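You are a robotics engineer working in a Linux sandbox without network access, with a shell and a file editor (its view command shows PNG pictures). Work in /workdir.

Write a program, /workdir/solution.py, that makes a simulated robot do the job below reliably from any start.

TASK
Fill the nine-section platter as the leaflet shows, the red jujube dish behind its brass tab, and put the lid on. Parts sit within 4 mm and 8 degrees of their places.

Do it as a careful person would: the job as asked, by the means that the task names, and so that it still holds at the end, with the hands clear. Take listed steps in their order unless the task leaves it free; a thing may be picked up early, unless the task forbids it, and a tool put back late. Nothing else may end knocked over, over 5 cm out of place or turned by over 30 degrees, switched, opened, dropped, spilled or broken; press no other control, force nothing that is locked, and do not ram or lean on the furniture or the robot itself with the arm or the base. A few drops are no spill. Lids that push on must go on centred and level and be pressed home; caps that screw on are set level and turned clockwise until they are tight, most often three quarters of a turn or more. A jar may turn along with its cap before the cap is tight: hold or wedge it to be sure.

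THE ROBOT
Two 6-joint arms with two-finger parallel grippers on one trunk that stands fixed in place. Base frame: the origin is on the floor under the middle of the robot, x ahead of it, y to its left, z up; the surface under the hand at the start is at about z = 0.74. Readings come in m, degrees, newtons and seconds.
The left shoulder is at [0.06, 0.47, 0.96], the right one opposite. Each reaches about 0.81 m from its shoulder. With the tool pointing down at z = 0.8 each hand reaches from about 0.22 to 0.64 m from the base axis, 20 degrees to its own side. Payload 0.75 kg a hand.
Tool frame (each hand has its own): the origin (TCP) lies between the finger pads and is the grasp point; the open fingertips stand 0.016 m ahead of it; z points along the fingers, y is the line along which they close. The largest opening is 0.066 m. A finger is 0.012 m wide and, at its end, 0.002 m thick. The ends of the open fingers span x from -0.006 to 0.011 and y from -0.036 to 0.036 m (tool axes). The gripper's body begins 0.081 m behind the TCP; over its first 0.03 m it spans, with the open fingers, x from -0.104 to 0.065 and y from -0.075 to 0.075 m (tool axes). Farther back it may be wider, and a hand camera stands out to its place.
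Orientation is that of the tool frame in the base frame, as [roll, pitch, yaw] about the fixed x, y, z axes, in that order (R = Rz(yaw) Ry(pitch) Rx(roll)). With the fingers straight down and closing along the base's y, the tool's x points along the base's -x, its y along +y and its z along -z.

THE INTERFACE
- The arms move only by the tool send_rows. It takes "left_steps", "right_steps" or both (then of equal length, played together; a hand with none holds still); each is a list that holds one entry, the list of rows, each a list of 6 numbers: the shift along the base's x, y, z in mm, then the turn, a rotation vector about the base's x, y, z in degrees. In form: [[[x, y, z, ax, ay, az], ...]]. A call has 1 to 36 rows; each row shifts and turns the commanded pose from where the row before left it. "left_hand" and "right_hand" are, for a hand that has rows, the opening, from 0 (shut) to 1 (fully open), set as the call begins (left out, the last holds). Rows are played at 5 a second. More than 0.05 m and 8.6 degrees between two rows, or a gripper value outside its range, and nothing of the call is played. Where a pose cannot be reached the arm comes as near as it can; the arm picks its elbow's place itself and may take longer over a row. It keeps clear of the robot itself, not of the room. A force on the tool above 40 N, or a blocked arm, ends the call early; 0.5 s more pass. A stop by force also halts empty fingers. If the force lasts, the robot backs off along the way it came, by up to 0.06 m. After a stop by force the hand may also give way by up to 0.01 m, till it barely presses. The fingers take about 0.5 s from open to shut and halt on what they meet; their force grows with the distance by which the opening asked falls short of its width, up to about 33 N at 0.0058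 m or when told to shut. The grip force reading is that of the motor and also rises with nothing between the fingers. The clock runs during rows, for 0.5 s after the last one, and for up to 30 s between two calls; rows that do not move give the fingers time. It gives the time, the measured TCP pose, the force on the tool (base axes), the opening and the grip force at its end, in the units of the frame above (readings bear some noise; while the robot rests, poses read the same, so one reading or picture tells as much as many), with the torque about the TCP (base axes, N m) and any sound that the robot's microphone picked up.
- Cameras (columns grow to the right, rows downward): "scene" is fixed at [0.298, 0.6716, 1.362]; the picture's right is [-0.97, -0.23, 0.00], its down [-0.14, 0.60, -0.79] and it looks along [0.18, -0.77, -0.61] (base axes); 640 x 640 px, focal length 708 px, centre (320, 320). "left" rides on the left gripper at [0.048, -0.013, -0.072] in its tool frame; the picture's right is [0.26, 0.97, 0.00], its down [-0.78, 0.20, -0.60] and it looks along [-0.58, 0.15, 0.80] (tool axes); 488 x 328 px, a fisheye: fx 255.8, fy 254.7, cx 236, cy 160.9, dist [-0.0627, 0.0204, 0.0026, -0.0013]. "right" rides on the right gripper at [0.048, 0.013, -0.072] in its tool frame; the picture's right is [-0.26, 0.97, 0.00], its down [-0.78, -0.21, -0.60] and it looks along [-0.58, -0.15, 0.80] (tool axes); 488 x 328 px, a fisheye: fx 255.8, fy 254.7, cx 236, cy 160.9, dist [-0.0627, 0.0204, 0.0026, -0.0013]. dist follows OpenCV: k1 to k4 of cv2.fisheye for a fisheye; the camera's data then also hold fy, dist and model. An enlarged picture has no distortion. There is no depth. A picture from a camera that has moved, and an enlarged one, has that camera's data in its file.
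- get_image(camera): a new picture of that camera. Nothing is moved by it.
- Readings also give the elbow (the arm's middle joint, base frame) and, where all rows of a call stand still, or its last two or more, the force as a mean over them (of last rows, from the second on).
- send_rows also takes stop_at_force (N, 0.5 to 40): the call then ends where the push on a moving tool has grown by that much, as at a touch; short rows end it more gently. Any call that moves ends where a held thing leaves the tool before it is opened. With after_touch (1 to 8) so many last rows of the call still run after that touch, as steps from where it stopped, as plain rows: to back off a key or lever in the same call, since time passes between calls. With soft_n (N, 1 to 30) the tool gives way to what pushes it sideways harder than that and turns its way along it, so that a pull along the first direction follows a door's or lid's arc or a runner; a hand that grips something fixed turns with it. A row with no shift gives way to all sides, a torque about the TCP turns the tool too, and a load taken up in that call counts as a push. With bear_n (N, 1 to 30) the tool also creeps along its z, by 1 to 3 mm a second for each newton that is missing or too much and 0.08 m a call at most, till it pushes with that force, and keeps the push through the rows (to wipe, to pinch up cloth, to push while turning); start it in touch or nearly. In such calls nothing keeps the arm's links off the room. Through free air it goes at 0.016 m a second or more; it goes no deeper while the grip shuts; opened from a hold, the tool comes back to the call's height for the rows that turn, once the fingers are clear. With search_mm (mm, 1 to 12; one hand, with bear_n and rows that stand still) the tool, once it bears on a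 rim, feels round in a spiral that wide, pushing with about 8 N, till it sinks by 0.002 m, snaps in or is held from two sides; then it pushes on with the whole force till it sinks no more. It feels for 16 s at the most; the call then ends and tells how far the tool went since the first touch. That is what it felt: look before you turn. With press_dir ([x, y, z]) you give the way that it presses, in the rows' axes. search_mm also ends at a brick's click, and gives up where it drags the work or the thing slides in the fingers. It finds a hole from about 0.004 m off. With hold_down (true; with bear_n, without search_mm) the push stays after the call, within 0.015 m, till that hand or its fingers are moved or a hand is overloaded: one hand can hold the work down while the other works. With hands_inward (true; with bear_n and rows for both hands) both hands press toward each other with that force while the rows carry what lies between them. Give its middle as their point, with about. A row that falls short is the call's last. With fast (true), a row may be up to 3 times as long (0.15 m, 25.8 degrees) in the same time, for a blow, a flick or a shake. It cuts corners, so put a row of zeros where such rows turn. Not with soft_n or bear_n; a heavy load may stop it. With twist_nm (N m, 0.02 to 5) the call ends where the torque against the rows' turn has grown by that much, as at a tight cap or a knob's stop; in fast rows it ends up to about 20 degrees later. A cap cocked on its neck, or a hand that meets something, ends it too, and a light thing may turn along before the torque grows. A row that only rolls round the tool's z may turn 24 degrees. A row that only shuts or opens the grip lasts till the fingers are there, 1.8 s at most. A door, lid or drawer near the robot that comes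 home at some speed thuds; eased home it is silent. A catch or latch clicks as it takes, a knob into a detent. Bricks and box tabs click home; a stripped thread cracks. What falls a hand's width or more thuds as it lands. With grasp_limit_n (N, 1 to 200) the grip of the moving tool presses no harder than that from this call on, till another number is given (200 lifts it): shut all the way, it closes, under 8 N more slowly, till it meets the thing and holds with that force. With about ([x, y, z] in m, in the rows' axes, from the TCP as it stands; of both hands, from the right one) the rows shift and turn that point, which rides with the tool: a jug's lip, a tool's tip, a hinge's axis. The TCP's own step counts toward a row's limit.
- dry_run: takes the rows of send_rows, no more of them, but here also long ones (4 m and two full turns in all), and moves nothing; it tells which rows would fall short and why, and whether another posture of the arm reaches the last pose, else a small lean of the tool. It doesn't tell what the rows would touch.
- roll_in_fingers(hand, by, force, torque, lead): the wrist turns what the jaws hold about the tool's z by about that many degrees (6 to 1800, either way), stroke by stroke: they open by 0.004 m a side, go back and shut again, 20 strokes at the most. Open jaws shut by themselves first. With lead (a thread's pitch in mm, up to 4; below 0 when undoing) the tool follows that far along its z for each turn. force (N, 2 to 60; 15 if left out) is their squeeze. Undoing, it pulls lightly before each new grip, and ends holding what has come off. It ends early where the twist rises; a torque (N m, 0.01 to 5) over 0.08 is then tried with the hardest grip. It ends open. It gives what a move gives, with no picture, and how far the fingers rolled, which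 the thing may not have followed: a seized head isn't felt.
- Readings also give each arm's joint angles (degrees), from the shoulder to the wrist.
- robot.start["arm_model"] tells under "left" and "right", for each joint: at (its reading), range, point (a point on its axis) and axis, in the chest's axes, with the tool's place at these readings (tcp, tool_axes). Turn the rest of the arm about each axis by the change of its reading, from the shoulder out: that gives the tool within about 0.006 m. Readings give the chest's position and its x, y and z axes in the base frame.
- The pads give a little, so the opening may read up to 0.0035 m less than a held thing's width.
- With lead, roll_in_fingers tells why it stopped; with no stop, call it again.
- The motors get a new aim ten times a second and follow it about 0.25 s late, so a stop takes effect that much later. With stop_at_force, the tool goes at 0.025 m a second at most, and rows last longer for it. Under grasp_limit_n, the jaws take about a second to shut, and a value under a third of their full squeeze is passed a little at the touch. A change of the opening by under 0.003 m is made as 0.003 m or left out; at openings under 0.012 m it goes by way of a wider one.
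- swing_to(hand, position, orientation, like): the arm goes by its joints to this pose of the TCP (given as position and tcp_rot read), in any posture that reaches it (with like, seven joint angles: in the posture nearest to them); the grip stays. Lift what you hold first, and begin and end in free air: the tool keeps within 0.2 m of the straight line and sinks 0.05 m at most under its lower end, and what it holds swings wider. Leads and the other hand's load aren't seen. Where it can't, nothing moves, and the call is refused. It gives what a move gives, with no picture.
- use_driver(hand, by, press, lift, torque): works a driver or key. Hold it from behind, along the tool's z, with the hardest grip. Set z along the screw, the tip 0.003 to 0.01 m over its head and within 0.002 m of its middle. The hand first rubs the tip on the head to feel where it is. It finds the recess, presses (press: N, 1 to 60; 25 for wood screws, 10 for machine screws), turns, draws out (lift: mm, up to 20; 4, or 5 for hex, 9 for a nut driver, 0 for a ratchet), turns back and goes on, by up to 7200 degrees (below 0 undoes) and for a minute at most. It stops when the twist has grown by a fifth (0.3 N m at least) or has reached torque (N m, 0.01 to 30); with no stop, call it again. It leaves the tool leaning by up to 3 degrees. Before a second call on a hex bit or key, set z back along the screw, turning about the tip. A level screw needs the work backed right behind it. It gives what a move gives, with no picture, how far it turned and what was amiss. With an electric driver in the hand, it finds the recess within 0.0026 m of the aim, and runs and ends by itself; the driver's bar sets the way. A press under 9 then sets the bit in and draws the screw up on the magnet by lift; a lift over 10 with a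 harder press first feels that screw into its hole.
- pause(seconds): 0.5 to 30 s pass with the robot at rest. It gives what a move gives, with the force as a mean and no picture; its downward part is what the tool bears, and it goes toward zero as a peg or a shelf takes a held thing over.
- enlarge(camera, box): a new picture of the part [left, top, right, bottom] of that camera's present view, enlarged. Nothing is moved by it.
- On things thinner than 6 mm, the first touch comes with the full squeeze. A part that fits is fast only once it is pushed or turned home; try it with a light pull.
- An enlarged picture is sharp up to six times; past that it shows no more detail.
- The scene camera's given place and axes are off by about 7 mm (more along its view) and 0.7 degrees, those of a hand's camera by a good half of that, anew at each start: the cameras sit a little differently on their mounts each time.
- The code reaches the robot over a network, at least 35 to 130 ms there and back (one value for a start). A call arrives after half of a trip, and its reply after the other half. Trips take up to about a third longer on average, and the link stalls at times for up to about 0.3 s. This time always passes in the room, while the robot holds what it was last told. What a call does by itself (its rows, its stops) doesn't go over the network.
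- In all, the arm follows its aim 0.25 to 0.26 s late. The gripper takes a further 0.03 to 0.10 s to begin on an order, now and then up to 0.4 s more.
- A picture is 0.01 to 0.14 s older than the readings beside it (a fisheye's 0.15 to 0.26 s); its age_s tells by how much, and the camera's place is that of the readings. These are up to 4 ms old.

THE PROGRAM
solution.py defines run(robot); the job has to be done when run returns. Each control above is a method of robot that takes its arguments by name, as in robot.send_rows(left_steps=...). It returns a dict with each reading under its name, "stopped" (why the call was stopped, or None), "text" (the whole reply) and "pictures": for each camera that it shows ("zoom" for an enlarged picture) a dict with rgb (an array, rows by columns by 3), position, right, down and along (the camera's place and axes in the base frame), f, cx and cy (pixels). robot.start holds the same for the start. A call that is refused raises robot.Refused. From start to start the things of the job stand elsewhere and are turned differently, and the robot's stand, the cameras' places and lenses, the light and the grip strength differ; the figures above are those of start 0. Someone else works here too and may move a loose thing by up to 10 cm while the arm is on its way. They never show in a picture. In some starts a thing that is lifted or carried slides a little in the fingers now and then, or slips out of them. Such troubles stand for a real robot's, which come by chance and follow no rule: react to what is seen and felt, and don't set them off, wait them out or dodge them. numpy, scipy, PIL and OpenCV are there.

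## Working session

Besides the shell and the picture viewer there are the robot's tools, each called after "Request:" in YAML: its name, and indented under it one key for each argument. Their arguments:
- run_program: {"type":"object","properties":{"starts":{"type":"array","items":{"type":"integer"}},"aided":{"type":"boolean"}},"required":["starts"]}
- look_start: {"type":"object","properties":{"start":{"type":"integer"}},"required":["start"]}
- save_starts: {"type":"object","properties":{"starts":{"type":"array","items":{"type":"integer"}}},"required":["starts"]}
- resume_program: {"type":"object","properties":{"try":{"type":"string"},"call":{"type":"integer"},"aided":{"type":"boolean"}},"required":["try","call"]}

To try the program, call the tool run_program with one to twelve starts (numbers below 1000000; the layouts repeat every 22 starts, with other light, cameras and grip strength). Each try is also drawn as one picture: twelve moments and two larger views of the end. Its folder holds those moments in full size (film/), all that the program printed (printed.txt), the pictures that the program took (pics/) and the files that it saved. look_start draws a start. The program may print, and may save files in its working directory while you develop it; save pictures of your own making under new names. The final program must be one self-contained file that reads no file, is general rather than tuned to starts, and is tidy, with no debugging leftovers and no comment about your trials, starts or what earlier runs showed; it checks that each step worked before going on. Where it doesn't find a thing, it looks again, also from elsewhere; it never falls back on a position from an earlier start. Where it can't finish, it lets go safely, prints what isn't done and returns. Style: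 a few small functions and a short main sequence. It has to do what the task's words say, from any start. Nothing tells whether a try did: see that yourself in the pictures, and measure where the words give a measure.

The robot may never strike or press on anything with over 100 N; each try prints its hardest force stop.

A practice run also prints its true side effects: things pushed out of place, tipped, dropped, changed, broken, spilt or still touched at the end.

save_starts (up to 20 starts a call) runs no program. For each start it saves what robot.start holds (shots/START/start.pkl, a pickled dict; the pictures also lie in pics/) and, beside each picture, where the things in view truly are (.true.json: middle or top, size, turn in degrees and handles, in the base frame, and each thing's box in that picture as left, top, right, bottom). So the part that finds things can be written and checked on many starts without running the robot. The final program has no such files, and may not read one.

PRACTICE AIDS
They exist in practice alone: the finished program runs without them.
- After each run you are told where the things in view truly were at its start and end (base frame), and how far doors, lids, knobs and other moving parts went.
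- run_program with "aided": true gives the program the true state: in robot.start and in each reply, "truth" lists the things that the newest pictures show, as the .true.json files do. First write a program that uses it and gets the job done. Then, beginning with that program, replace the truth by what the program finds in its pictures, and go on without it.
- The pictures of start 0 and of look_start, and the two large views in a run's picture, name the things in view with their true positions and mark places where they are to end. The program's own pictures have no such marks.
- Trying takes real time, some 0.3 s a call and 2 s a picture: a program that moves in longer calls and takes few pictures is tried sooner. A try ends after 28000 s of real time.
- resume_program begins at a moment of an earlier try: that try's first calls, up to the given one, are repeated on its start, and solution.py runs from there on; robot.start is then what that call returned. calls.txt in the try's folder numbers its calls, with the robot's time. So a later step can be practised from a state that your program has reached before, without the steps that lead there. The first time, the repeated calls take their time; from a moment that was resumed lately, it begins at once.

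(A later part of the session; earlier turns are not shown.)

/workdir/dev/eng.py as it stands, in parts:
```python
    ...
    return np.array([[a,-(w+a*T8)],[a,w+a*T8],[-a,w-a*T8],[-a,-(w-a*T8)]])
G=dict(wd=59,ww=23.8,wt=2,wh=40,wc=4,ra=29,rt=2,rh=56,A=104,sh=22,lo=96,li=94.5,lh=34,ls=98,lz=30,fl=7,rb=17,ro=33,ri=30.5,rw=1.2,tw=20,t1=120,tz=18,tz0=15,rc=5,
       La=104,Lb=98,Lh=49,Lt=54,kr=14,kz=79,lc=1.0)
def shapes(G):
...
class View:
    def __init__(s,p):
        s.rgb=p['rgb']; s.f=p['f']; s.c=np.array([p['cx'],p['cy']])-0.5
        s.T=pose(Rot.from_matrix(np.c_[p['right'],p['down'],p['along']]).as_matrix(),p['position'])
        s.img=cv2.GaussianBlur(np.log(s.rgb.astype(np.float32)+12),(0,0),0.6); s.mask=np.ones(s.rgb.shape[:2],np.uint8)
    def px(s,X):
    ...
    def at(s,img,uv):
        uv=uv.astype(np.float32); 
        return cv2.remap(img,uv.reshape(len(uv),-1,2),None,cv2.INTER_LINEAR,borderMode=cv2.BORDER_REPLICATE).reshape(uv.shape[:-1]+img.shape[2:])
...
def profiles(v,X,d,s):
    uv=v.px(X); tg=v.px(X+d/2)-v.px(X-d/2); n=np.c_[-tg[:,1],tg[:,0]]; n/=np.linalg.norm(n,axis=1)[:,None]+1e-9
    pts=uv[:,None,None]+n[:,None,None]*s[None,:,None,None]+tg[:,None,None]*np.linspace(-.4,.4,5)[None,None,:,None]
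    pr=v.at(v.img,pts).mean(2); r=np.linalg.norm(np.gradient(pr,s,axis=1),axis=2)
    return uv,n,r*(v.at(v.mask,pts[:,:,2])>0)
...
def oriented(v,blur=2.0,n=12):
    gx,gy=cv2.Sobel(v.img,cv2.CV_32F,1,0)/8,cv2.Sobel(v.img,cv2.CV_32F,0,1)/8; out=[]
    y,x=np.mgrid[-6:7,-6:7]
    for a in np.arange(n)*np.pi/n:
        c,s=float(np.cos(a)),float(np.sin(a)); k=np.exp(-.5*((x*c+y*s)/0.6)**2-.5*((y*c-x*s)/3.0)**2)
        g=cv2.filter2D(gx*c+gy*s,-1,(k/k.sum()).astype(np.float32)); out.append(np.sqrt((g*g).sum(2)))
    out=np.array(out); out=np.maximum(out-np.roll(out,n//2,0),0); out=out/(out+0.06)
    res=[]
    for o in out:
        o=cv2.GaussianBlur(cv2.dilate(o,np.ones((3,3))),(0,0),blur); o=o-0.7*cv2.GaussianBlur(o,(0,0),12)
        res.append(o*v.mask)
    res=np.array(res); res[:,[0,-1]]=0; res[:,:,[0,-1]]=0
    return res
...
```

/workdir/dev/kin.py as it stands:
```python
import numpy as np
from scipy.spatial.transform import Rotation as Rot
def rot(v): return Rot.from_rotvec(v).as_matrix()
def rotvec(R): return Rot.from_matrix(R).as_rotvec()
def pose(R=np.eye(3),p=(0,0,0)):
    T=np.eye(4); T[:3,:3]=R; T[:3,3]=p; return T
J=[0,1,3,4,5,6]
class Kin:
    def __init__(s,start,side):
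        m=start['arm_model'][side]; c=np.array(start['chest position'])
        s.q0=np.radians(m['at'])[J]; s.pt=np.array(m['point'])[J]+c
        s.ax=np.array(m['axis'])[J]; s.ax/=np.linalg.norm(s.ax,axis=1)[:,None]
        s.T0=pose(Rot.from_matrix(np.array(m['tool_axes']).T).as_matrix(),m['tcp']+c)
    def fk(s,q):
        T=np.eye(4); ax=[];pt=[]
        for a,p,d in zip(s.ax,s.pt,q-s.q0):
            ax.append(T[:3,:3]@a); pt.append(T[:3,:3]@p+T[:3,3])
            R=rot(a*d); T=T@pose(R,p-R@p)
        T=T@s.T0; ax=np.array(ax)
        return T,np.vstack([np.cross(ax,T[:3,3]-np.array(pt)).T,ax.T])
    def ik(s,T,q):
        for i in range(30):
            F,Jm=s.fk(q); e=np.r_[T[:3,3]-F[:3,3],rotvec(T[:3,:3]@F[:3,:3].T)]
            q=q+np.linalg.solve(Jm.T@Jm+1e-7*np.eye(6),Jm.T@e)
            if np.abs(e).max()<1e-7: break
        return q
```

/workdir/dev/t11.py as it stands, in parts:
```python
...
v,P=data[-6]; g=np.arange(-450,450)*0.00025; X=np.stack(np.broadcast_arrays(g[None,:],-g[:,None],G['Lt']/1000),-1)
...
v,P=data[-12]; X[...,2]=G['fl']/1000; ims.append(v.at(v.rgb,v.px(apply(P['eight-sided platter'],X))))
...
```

View /workdir/dev/a.png

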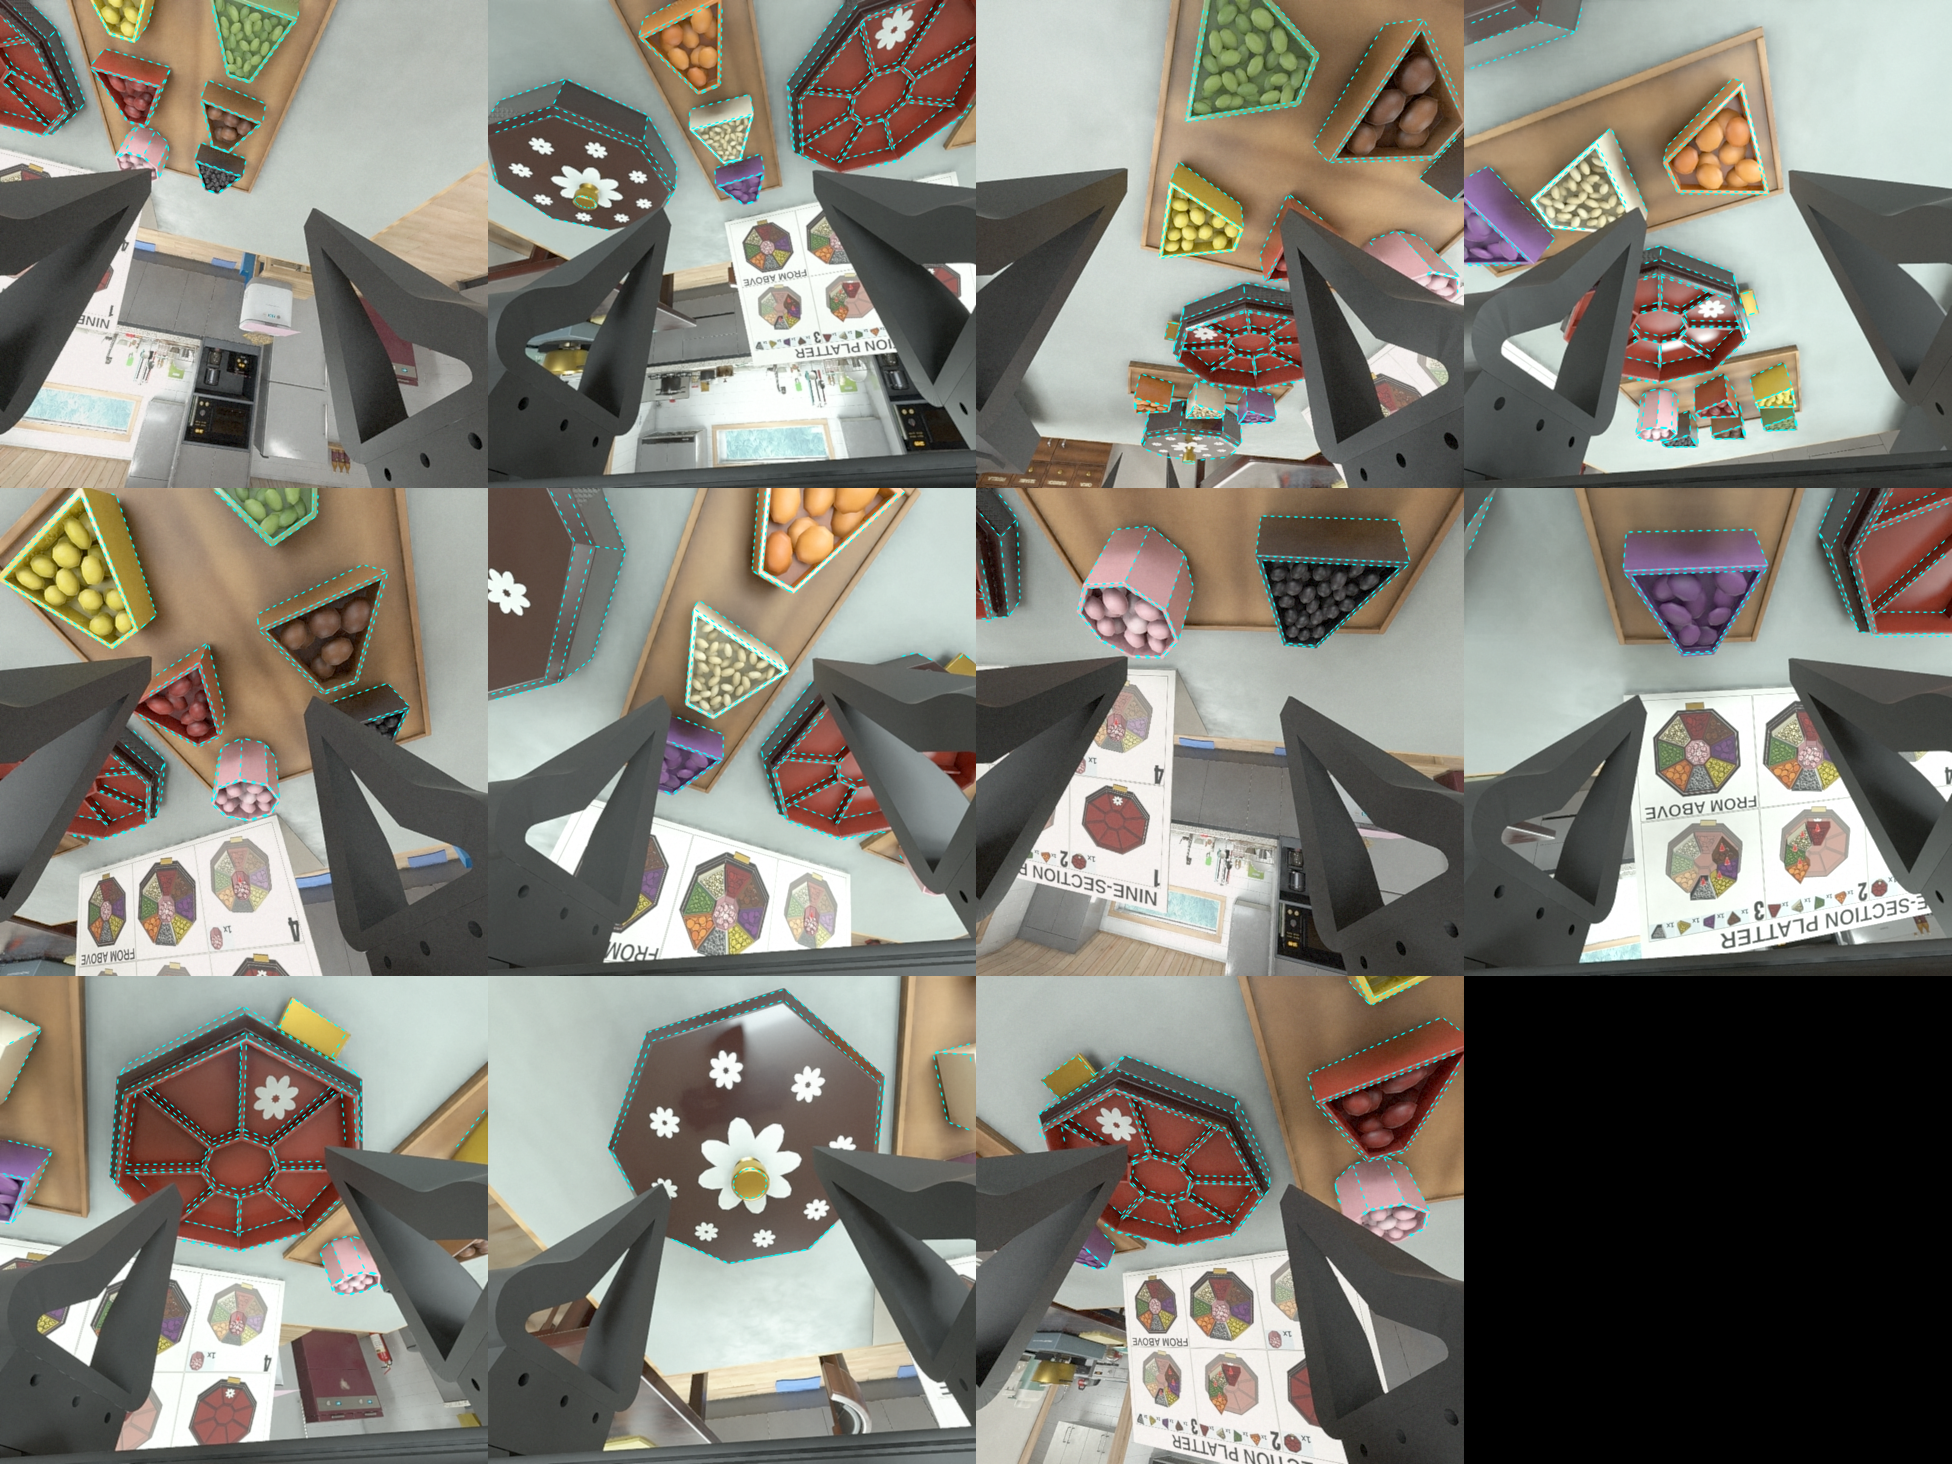

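```bash
cd /workdir/dev; python3 - <<'E'
s=open('eng.py').read()
s=s.replace("s.img=cv2.GaussianBlur(np.log(s.rgb.astype(np.float32)+12),(0,0),0.6);","a=s.rgb.astype(np.float32); s.img=cv2.GaussianBlur(a,(0,0),0.6); s.gain=1/(cv2.GaussianBlur(a.mean(2),(0,0),8)+15);")
s=s.replace("r=np.linalg.norm(np.gradient(pr,s,axis=1),axis=2)","r=np.linalg.norm(np.gradient(pr,s,axis=1),axis=2)*v.at(v.gain,pts[:,:,2])")
s=s.replace("out.append(np.sqrt((g*g).sum(2)))","out.append(np.sqrt((g*g).sum(2))*v.gain)")
s=s.replace("tz=18,tz0=15","tz=15,tz0=12").replace("lo=96,li=94.5","lo=95.8,li=94.3").replace("Lb=98,Lh=49,Lt=54","Lb=97,Lh=45.5,Lt=53")
s=s.replace("pr=v.at(v.img,pts).mean(2);","pr=v.at(v.img,pts).mean(2); pr=cv2.sepFilter2D(pr,-1,cv2.getGaussianKernel(9,0.4/(s[1]-s[0])),np.ones(1));")
open('eng.py','w').write(s)
E
python3 t10.py > /dev/null; python3 t11.py 2>&1 | tail -3
```

```text
{'wd': 58.82, 'ww': 23.5, 'wt': 2.25, 'wc': 4.49, 'ra': 29.01, 'rt': 2.19, 'sh': 22.11, 'lo': 95.36, 'li': 94.73, 'ls': 97.81, 'lz': 30.51, 'fl': 8.37, 'rb': 18.41, 'ro': 32.4, 'ri': 30.21, 'rw': 1.17, 'tw': 21.49, 'tz': 14.54, 'Lb': 96.89, 'Lh': 45.81, 'Lt': 53.19, 'kr': 13.73}
{'wd': 58.81, 'ww': 23.51, 'wt': 2.25, 'wc': 4.55, 'ra': 28.99, 'rt': 2.18, 'sh': 22.16, 'lo': 95.35, 'li': 94.62, 'ls': 97.81, 'lz': 30.55, 'fl': 8.62, 'rb': 18.59, 'ro': 32.46, 'ri': 30.09, 'rw': 1.26, 'tw': 21.54, 'tz': 14.51, 'Lb': 96.88, 'Lh': 45.79, 'Lt': 53.16, 'kr': 13.73}
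{'wd': 58.8, 'ww': 23.51, 'wt': 2.27, 'wc': 4.6, 'ra': 28.98, 'rt': 2.19, 'sh': 22.26, 'lo': 95.37, 'li': 94.51, 'ls': 97.83, 'lz': 30.55, 'fl': 8.75, 'rb': 18.63, 'ro': 32.48, 'ri': 30.08, 'rw': 1.29, 'tw': 21.57, 'tz': 14.5, 'Lb': 96.87, 'Lh': 45.69, 'Lt': 53.04, 'kr': 13.74}
```

View /workdir/dev/a.png

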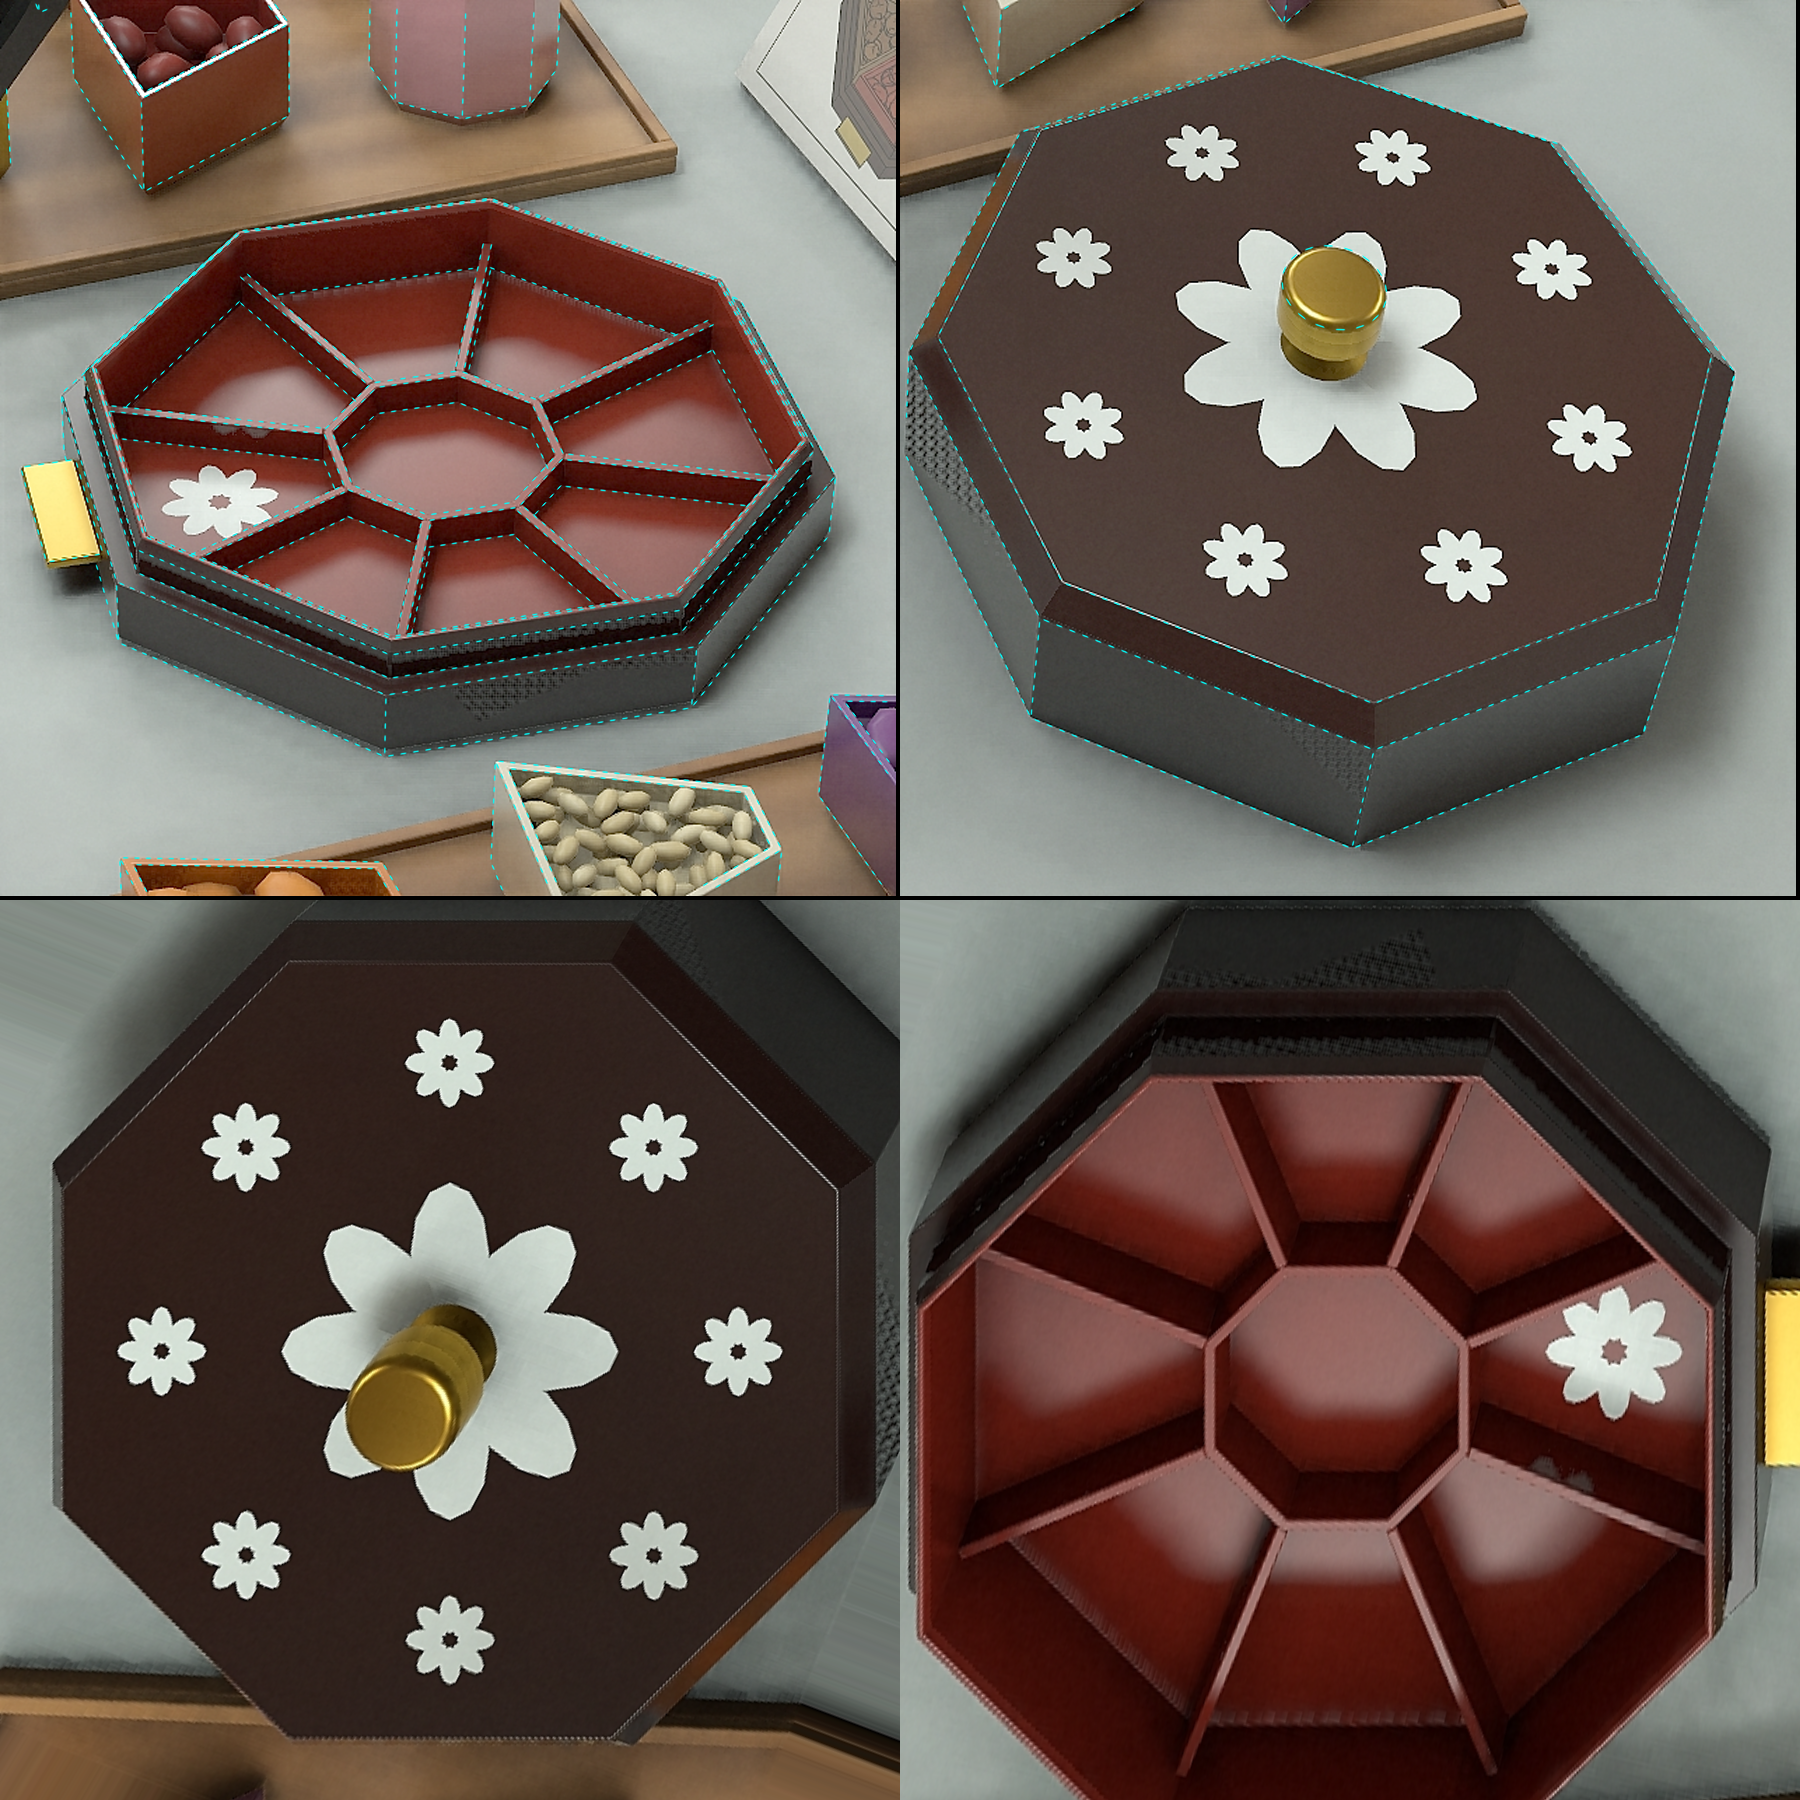

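```bash
cd /workdir; ls; ls dev; cat dev/kin.py; cat dev/G.json; cat solution.py
```

```text
dev
pics
runs
shots
solution.py
start0
G.json
a.png
b.png
common.py
eng.py
fits.pkl
geo1.py
kin.py
lidtop.npy
m_a.png
m_b.png
m_c.png
m_d.png
mont.py
mount.pkl
t1.py
t10.py
t11.py
t2.py
t3.py
t4.py
t5.py
t6.py
t7.py
t8.py
t9.py
import numpy as np
from scipy.spatial.transform import Rotation as Rot
def rot(v): return Rot.from_rotvec(v).as_matrix()
def rotvec(R): return Rot.from_matrix(R).as_rotvec()
def pose(R=np.eye(3),p=(0,0,0)):
    T=np.eye(4); T[:3,:3]=R; T[:3,3]=p; return T
J=[0,1,3,4,5,6]
class Kin:
    def __init__(s,start,side):
        m=start['arm_model'][side]; c=np.array(start['chest position'])
        s.q0=np.radians(m['at'])[J]; s.pt=np.array(m['point'])[J]+c
        s.ax=np.array(m['axis'])[J]; s.ax/=np.linalg.norm(s.ax,axis=1)[:,None]
        s.T0=pose(Rot.from_matrix(np.array(m['tool_axes']).T).as_matrix(),m['tcp']+c)
    def fk(s,q):
        T=np.eye(4); ax=[];pt=[]
        for a,p,d in zip(s.ax,s.pt,q-s.q0):
            ax.append(T[:3,:3]@a); pt.append(T[:3,:3]@p+T[:3,3])
            R=rot(a*d); T=T@pose(R,p-R@p)
        T=T@s.T0; ax=np.array(ax)
        return T,np.vstack([np.cross(ax,T[:3,3]-np.array(pt)).T,ax.T])
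    def ik(s,T,q):
        for i in range(30):
            F,Jm=s.fk(q); e=np.r_[T[:3,3]-F[:3,3],rotvec(T[:3,:3]@F[:3,:3].T)]
            q=q+np.linalg.solve(Jm.T@Jm+1e-7*np.eye(6),Jm.T@e)
            if np.abs(e).max()<1e-7: break
        return q
{"wd": 58.8, "ww": 23.51, "wt": 2.27, "wh": 40, "wc": 4.6, "ra": 28.98, "rt": 2.19, "rh": 56, "A": 104, "sh": 22.26, "lo": 95.37, "li": 94.51, "lh": 34, "ls": 97.83, "lz": 30.55, "fl": 8.75, "rb": 18.63, "ro": 32.48, "ri": 30.08, "rw": 1.29, "tw": 21.57, "t1": 120, "tz": 14.5, "tz0": 12, "rc": 5, "La": 104, "Lb": 96.87, "Lh": 45.69, "Lt": 53.04, "kr": 13.74, "kz": 79, "lc": 1.0}import numpy as np
from scipy.spatial.transform import Rotation as Rot
def rot(v): return Rot.from_rotvec(v).as_matrix()
def rotvec(R): return Rot.from_matrix(R).as_rotvec()
def pose(R=np.eye(3),p=(0,0,0)):
    T=np.eye(4); T[:3,:3]=R; T[:3,3]=p; return T
J=[0,1,3,4,5,6]
class Kin:
    def __init__(s,start,side):
        m=start['arm_model'][side]; c=np.array(start['chest position'])
        s.q0=np.radians(m['at'])[J]; s.pt=np.array(m['point'])[J]+c
        s.ax=np.array(m['axis'])[J]; s.ax/=np.linalg.norm(s.ax,axis=1)[:,None]
        s.T0=pose(Rot.from_matrix(np.array(m['tool_axes']).T).as_matrix(),m['tcp']+c)
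    def fk(s,q):
        T=np.eye(4); ax=[];pt=[]
        for a,p,d in zip(s.ax,s.pt,q-s.q0):
            ax.append(T[:3,:3]@a); pt.append(T[:3,:3]@p+T[:3,3])
            R=rot(a*d); T=T@pose(R,p-R@p)
        T=T@s.T0; ax=np.array(ax)
        return T,np.vstack([np.cross(ax,T[:3,3]-np.array(pt)).T,ax.T])
    def ik(s,T,q):
        for i in range(30):
            F,Jm=s.fk(q); e=np.r_[T[:3,3]-F[:3,3],rotvec(T[:3,:3]@F[:3,:3].T)]
            q=q+np.linalg.solve(Jm.T@Jm+1e-7*np.eye(6),Jm.T@e)
            if np.abs(e).max()<1e-7: break
        return q
import pickle
def Rt(yaw,lean=0):
    return (Rot.from_euler('z',yaw,degrees=True)*Rot.from_euler('y',180-lean,degrees=True)).as_matrix()
def run(robot):
    st={'r':robot.start}; log=[]; mv=[]
    K={h:Kin(robot.start,h) for h in('left','right')}
    rd=lambda h:pose(Rot.from_euler('xyz',st['r'][h+'_tcp_rot'],degrees=True).as_matrix(),st['r'][h+'_position'])
    q=lambda h:K[h].ik(rd(h),np.radians(st['r'][h+'_joint angles'])[J])
    cmd={h:rd(h) for h in K}
    def go(T,hold=2,tag='',grip=None):
        D={h:np.r_[(T[h][:3,3]-cmd[h][:3,3])*1000,np.degrees(rotvec(T[h][:3,:3]@cmd[h][:3,:3].T))] for h in T}
        n=int(max(2,*[max(np.ceil(np.linalg.norm(d[:3])/30),np.ceil(np.linalg.norm(d[3:])/7)) for d in D.values()]))
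        kw={h+'_steps':[[list(map(float,d/n))]*n+[[0]*6]*hold] for h,d in D.items()}
        if grip is not None: kw.update({h+'_hand':grip for h in D})
        st['r']=robot.send_rows(**kw); cmd.update(T)
        if st['r']['stopped']: print(tag,st['r']['stopped'])
        for h in T: mv.append((tag,h,q(h),K[h].ik(cmd[h],q(h)),st['r'][h+'_force']))
    def pic(h,tag,box=(72,0,400,328)):
        r=robot.enlarge(camera=h,box=list(box))
        log.append((tag,h,r['pictures']['zoom'],{k:v for k,v in st['r'].items() if k!='pictures'},r.get('truth')))
    def both(p,yaw,lean): return {'right':pose(Rt(yaw,lean),p),'left':pose(Rt(-yaw,lean),np.array(p)*[1,-1,1])}
    def wiggle(tag):
        q0={h:K[h].ik(cmd[h],q(h)) for h in K}; A=np.radians([1,-2.6,2,1,2,1])
        for sg in (1,-1,1,0): go({h:K[h].fk(q0[h]+sg*A)[0] for h in K},tag=f'{tag} {sg}',hold=1)
    go(both([0.33,-0.30,1.0],0,0))
    go(both([0.27,-0.30,0.85],80,-10)); wiggle('cal')
    for g in (0.0,0.5,1.0):
        go(cmd.copy(),hold=4,grip=g)
        for h in K: pic(h,f'cal{g}')
    go(both([0.27,-0.45,0.95],0,0)); wiggle('park'); pic('scene','park',(0,0,640,640))
    go(both([0.40,-0.24,0.98],0,25)); wiggle('survey')
    for h in K: pic(h,'survey')
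    tr={t['name']:t for t in robot.start['truth']}
    c=np.array(tr['eight-sided platter']['centre'])
    off=c-[0.533,-0.04,0.757]
    for k,(p,y,l) in enumerate([([0.43,-0.22,0.86],90,0),([0.50,-0.22,0.86],45,0),([0.50,-0.24,0.86],-70,0),([0.60,-0.22,0.87],20,28)]):
        T=both(p,y,l)
        for h in T: T[h][:3,3]+=off*[0.3,1,0]
        go(T); wiggle(f'p{k}')
        for h in K: pic(h,f'p{k}')
    go(both([0.40,-0.3,0.95],0,0))
    go({'right':pose(Rt(40,15),[0.47,-0.09,0.87]+off*[0.3,0.3,0])}); pic('right','plat')
    go({'right':pose(Rt(0,0),[0.5,-0.42,0.9]+off*[1,1,0])}); pic('right','lid')
    go({'left':pose(Rt(-40,15),[0.47,0.04,0.87]+off*[0.3,0.3,0])}); pic('left','plat')
    pickle.dump((log,mv,robot.start['truth']),open('log.pkl','wb'))
```

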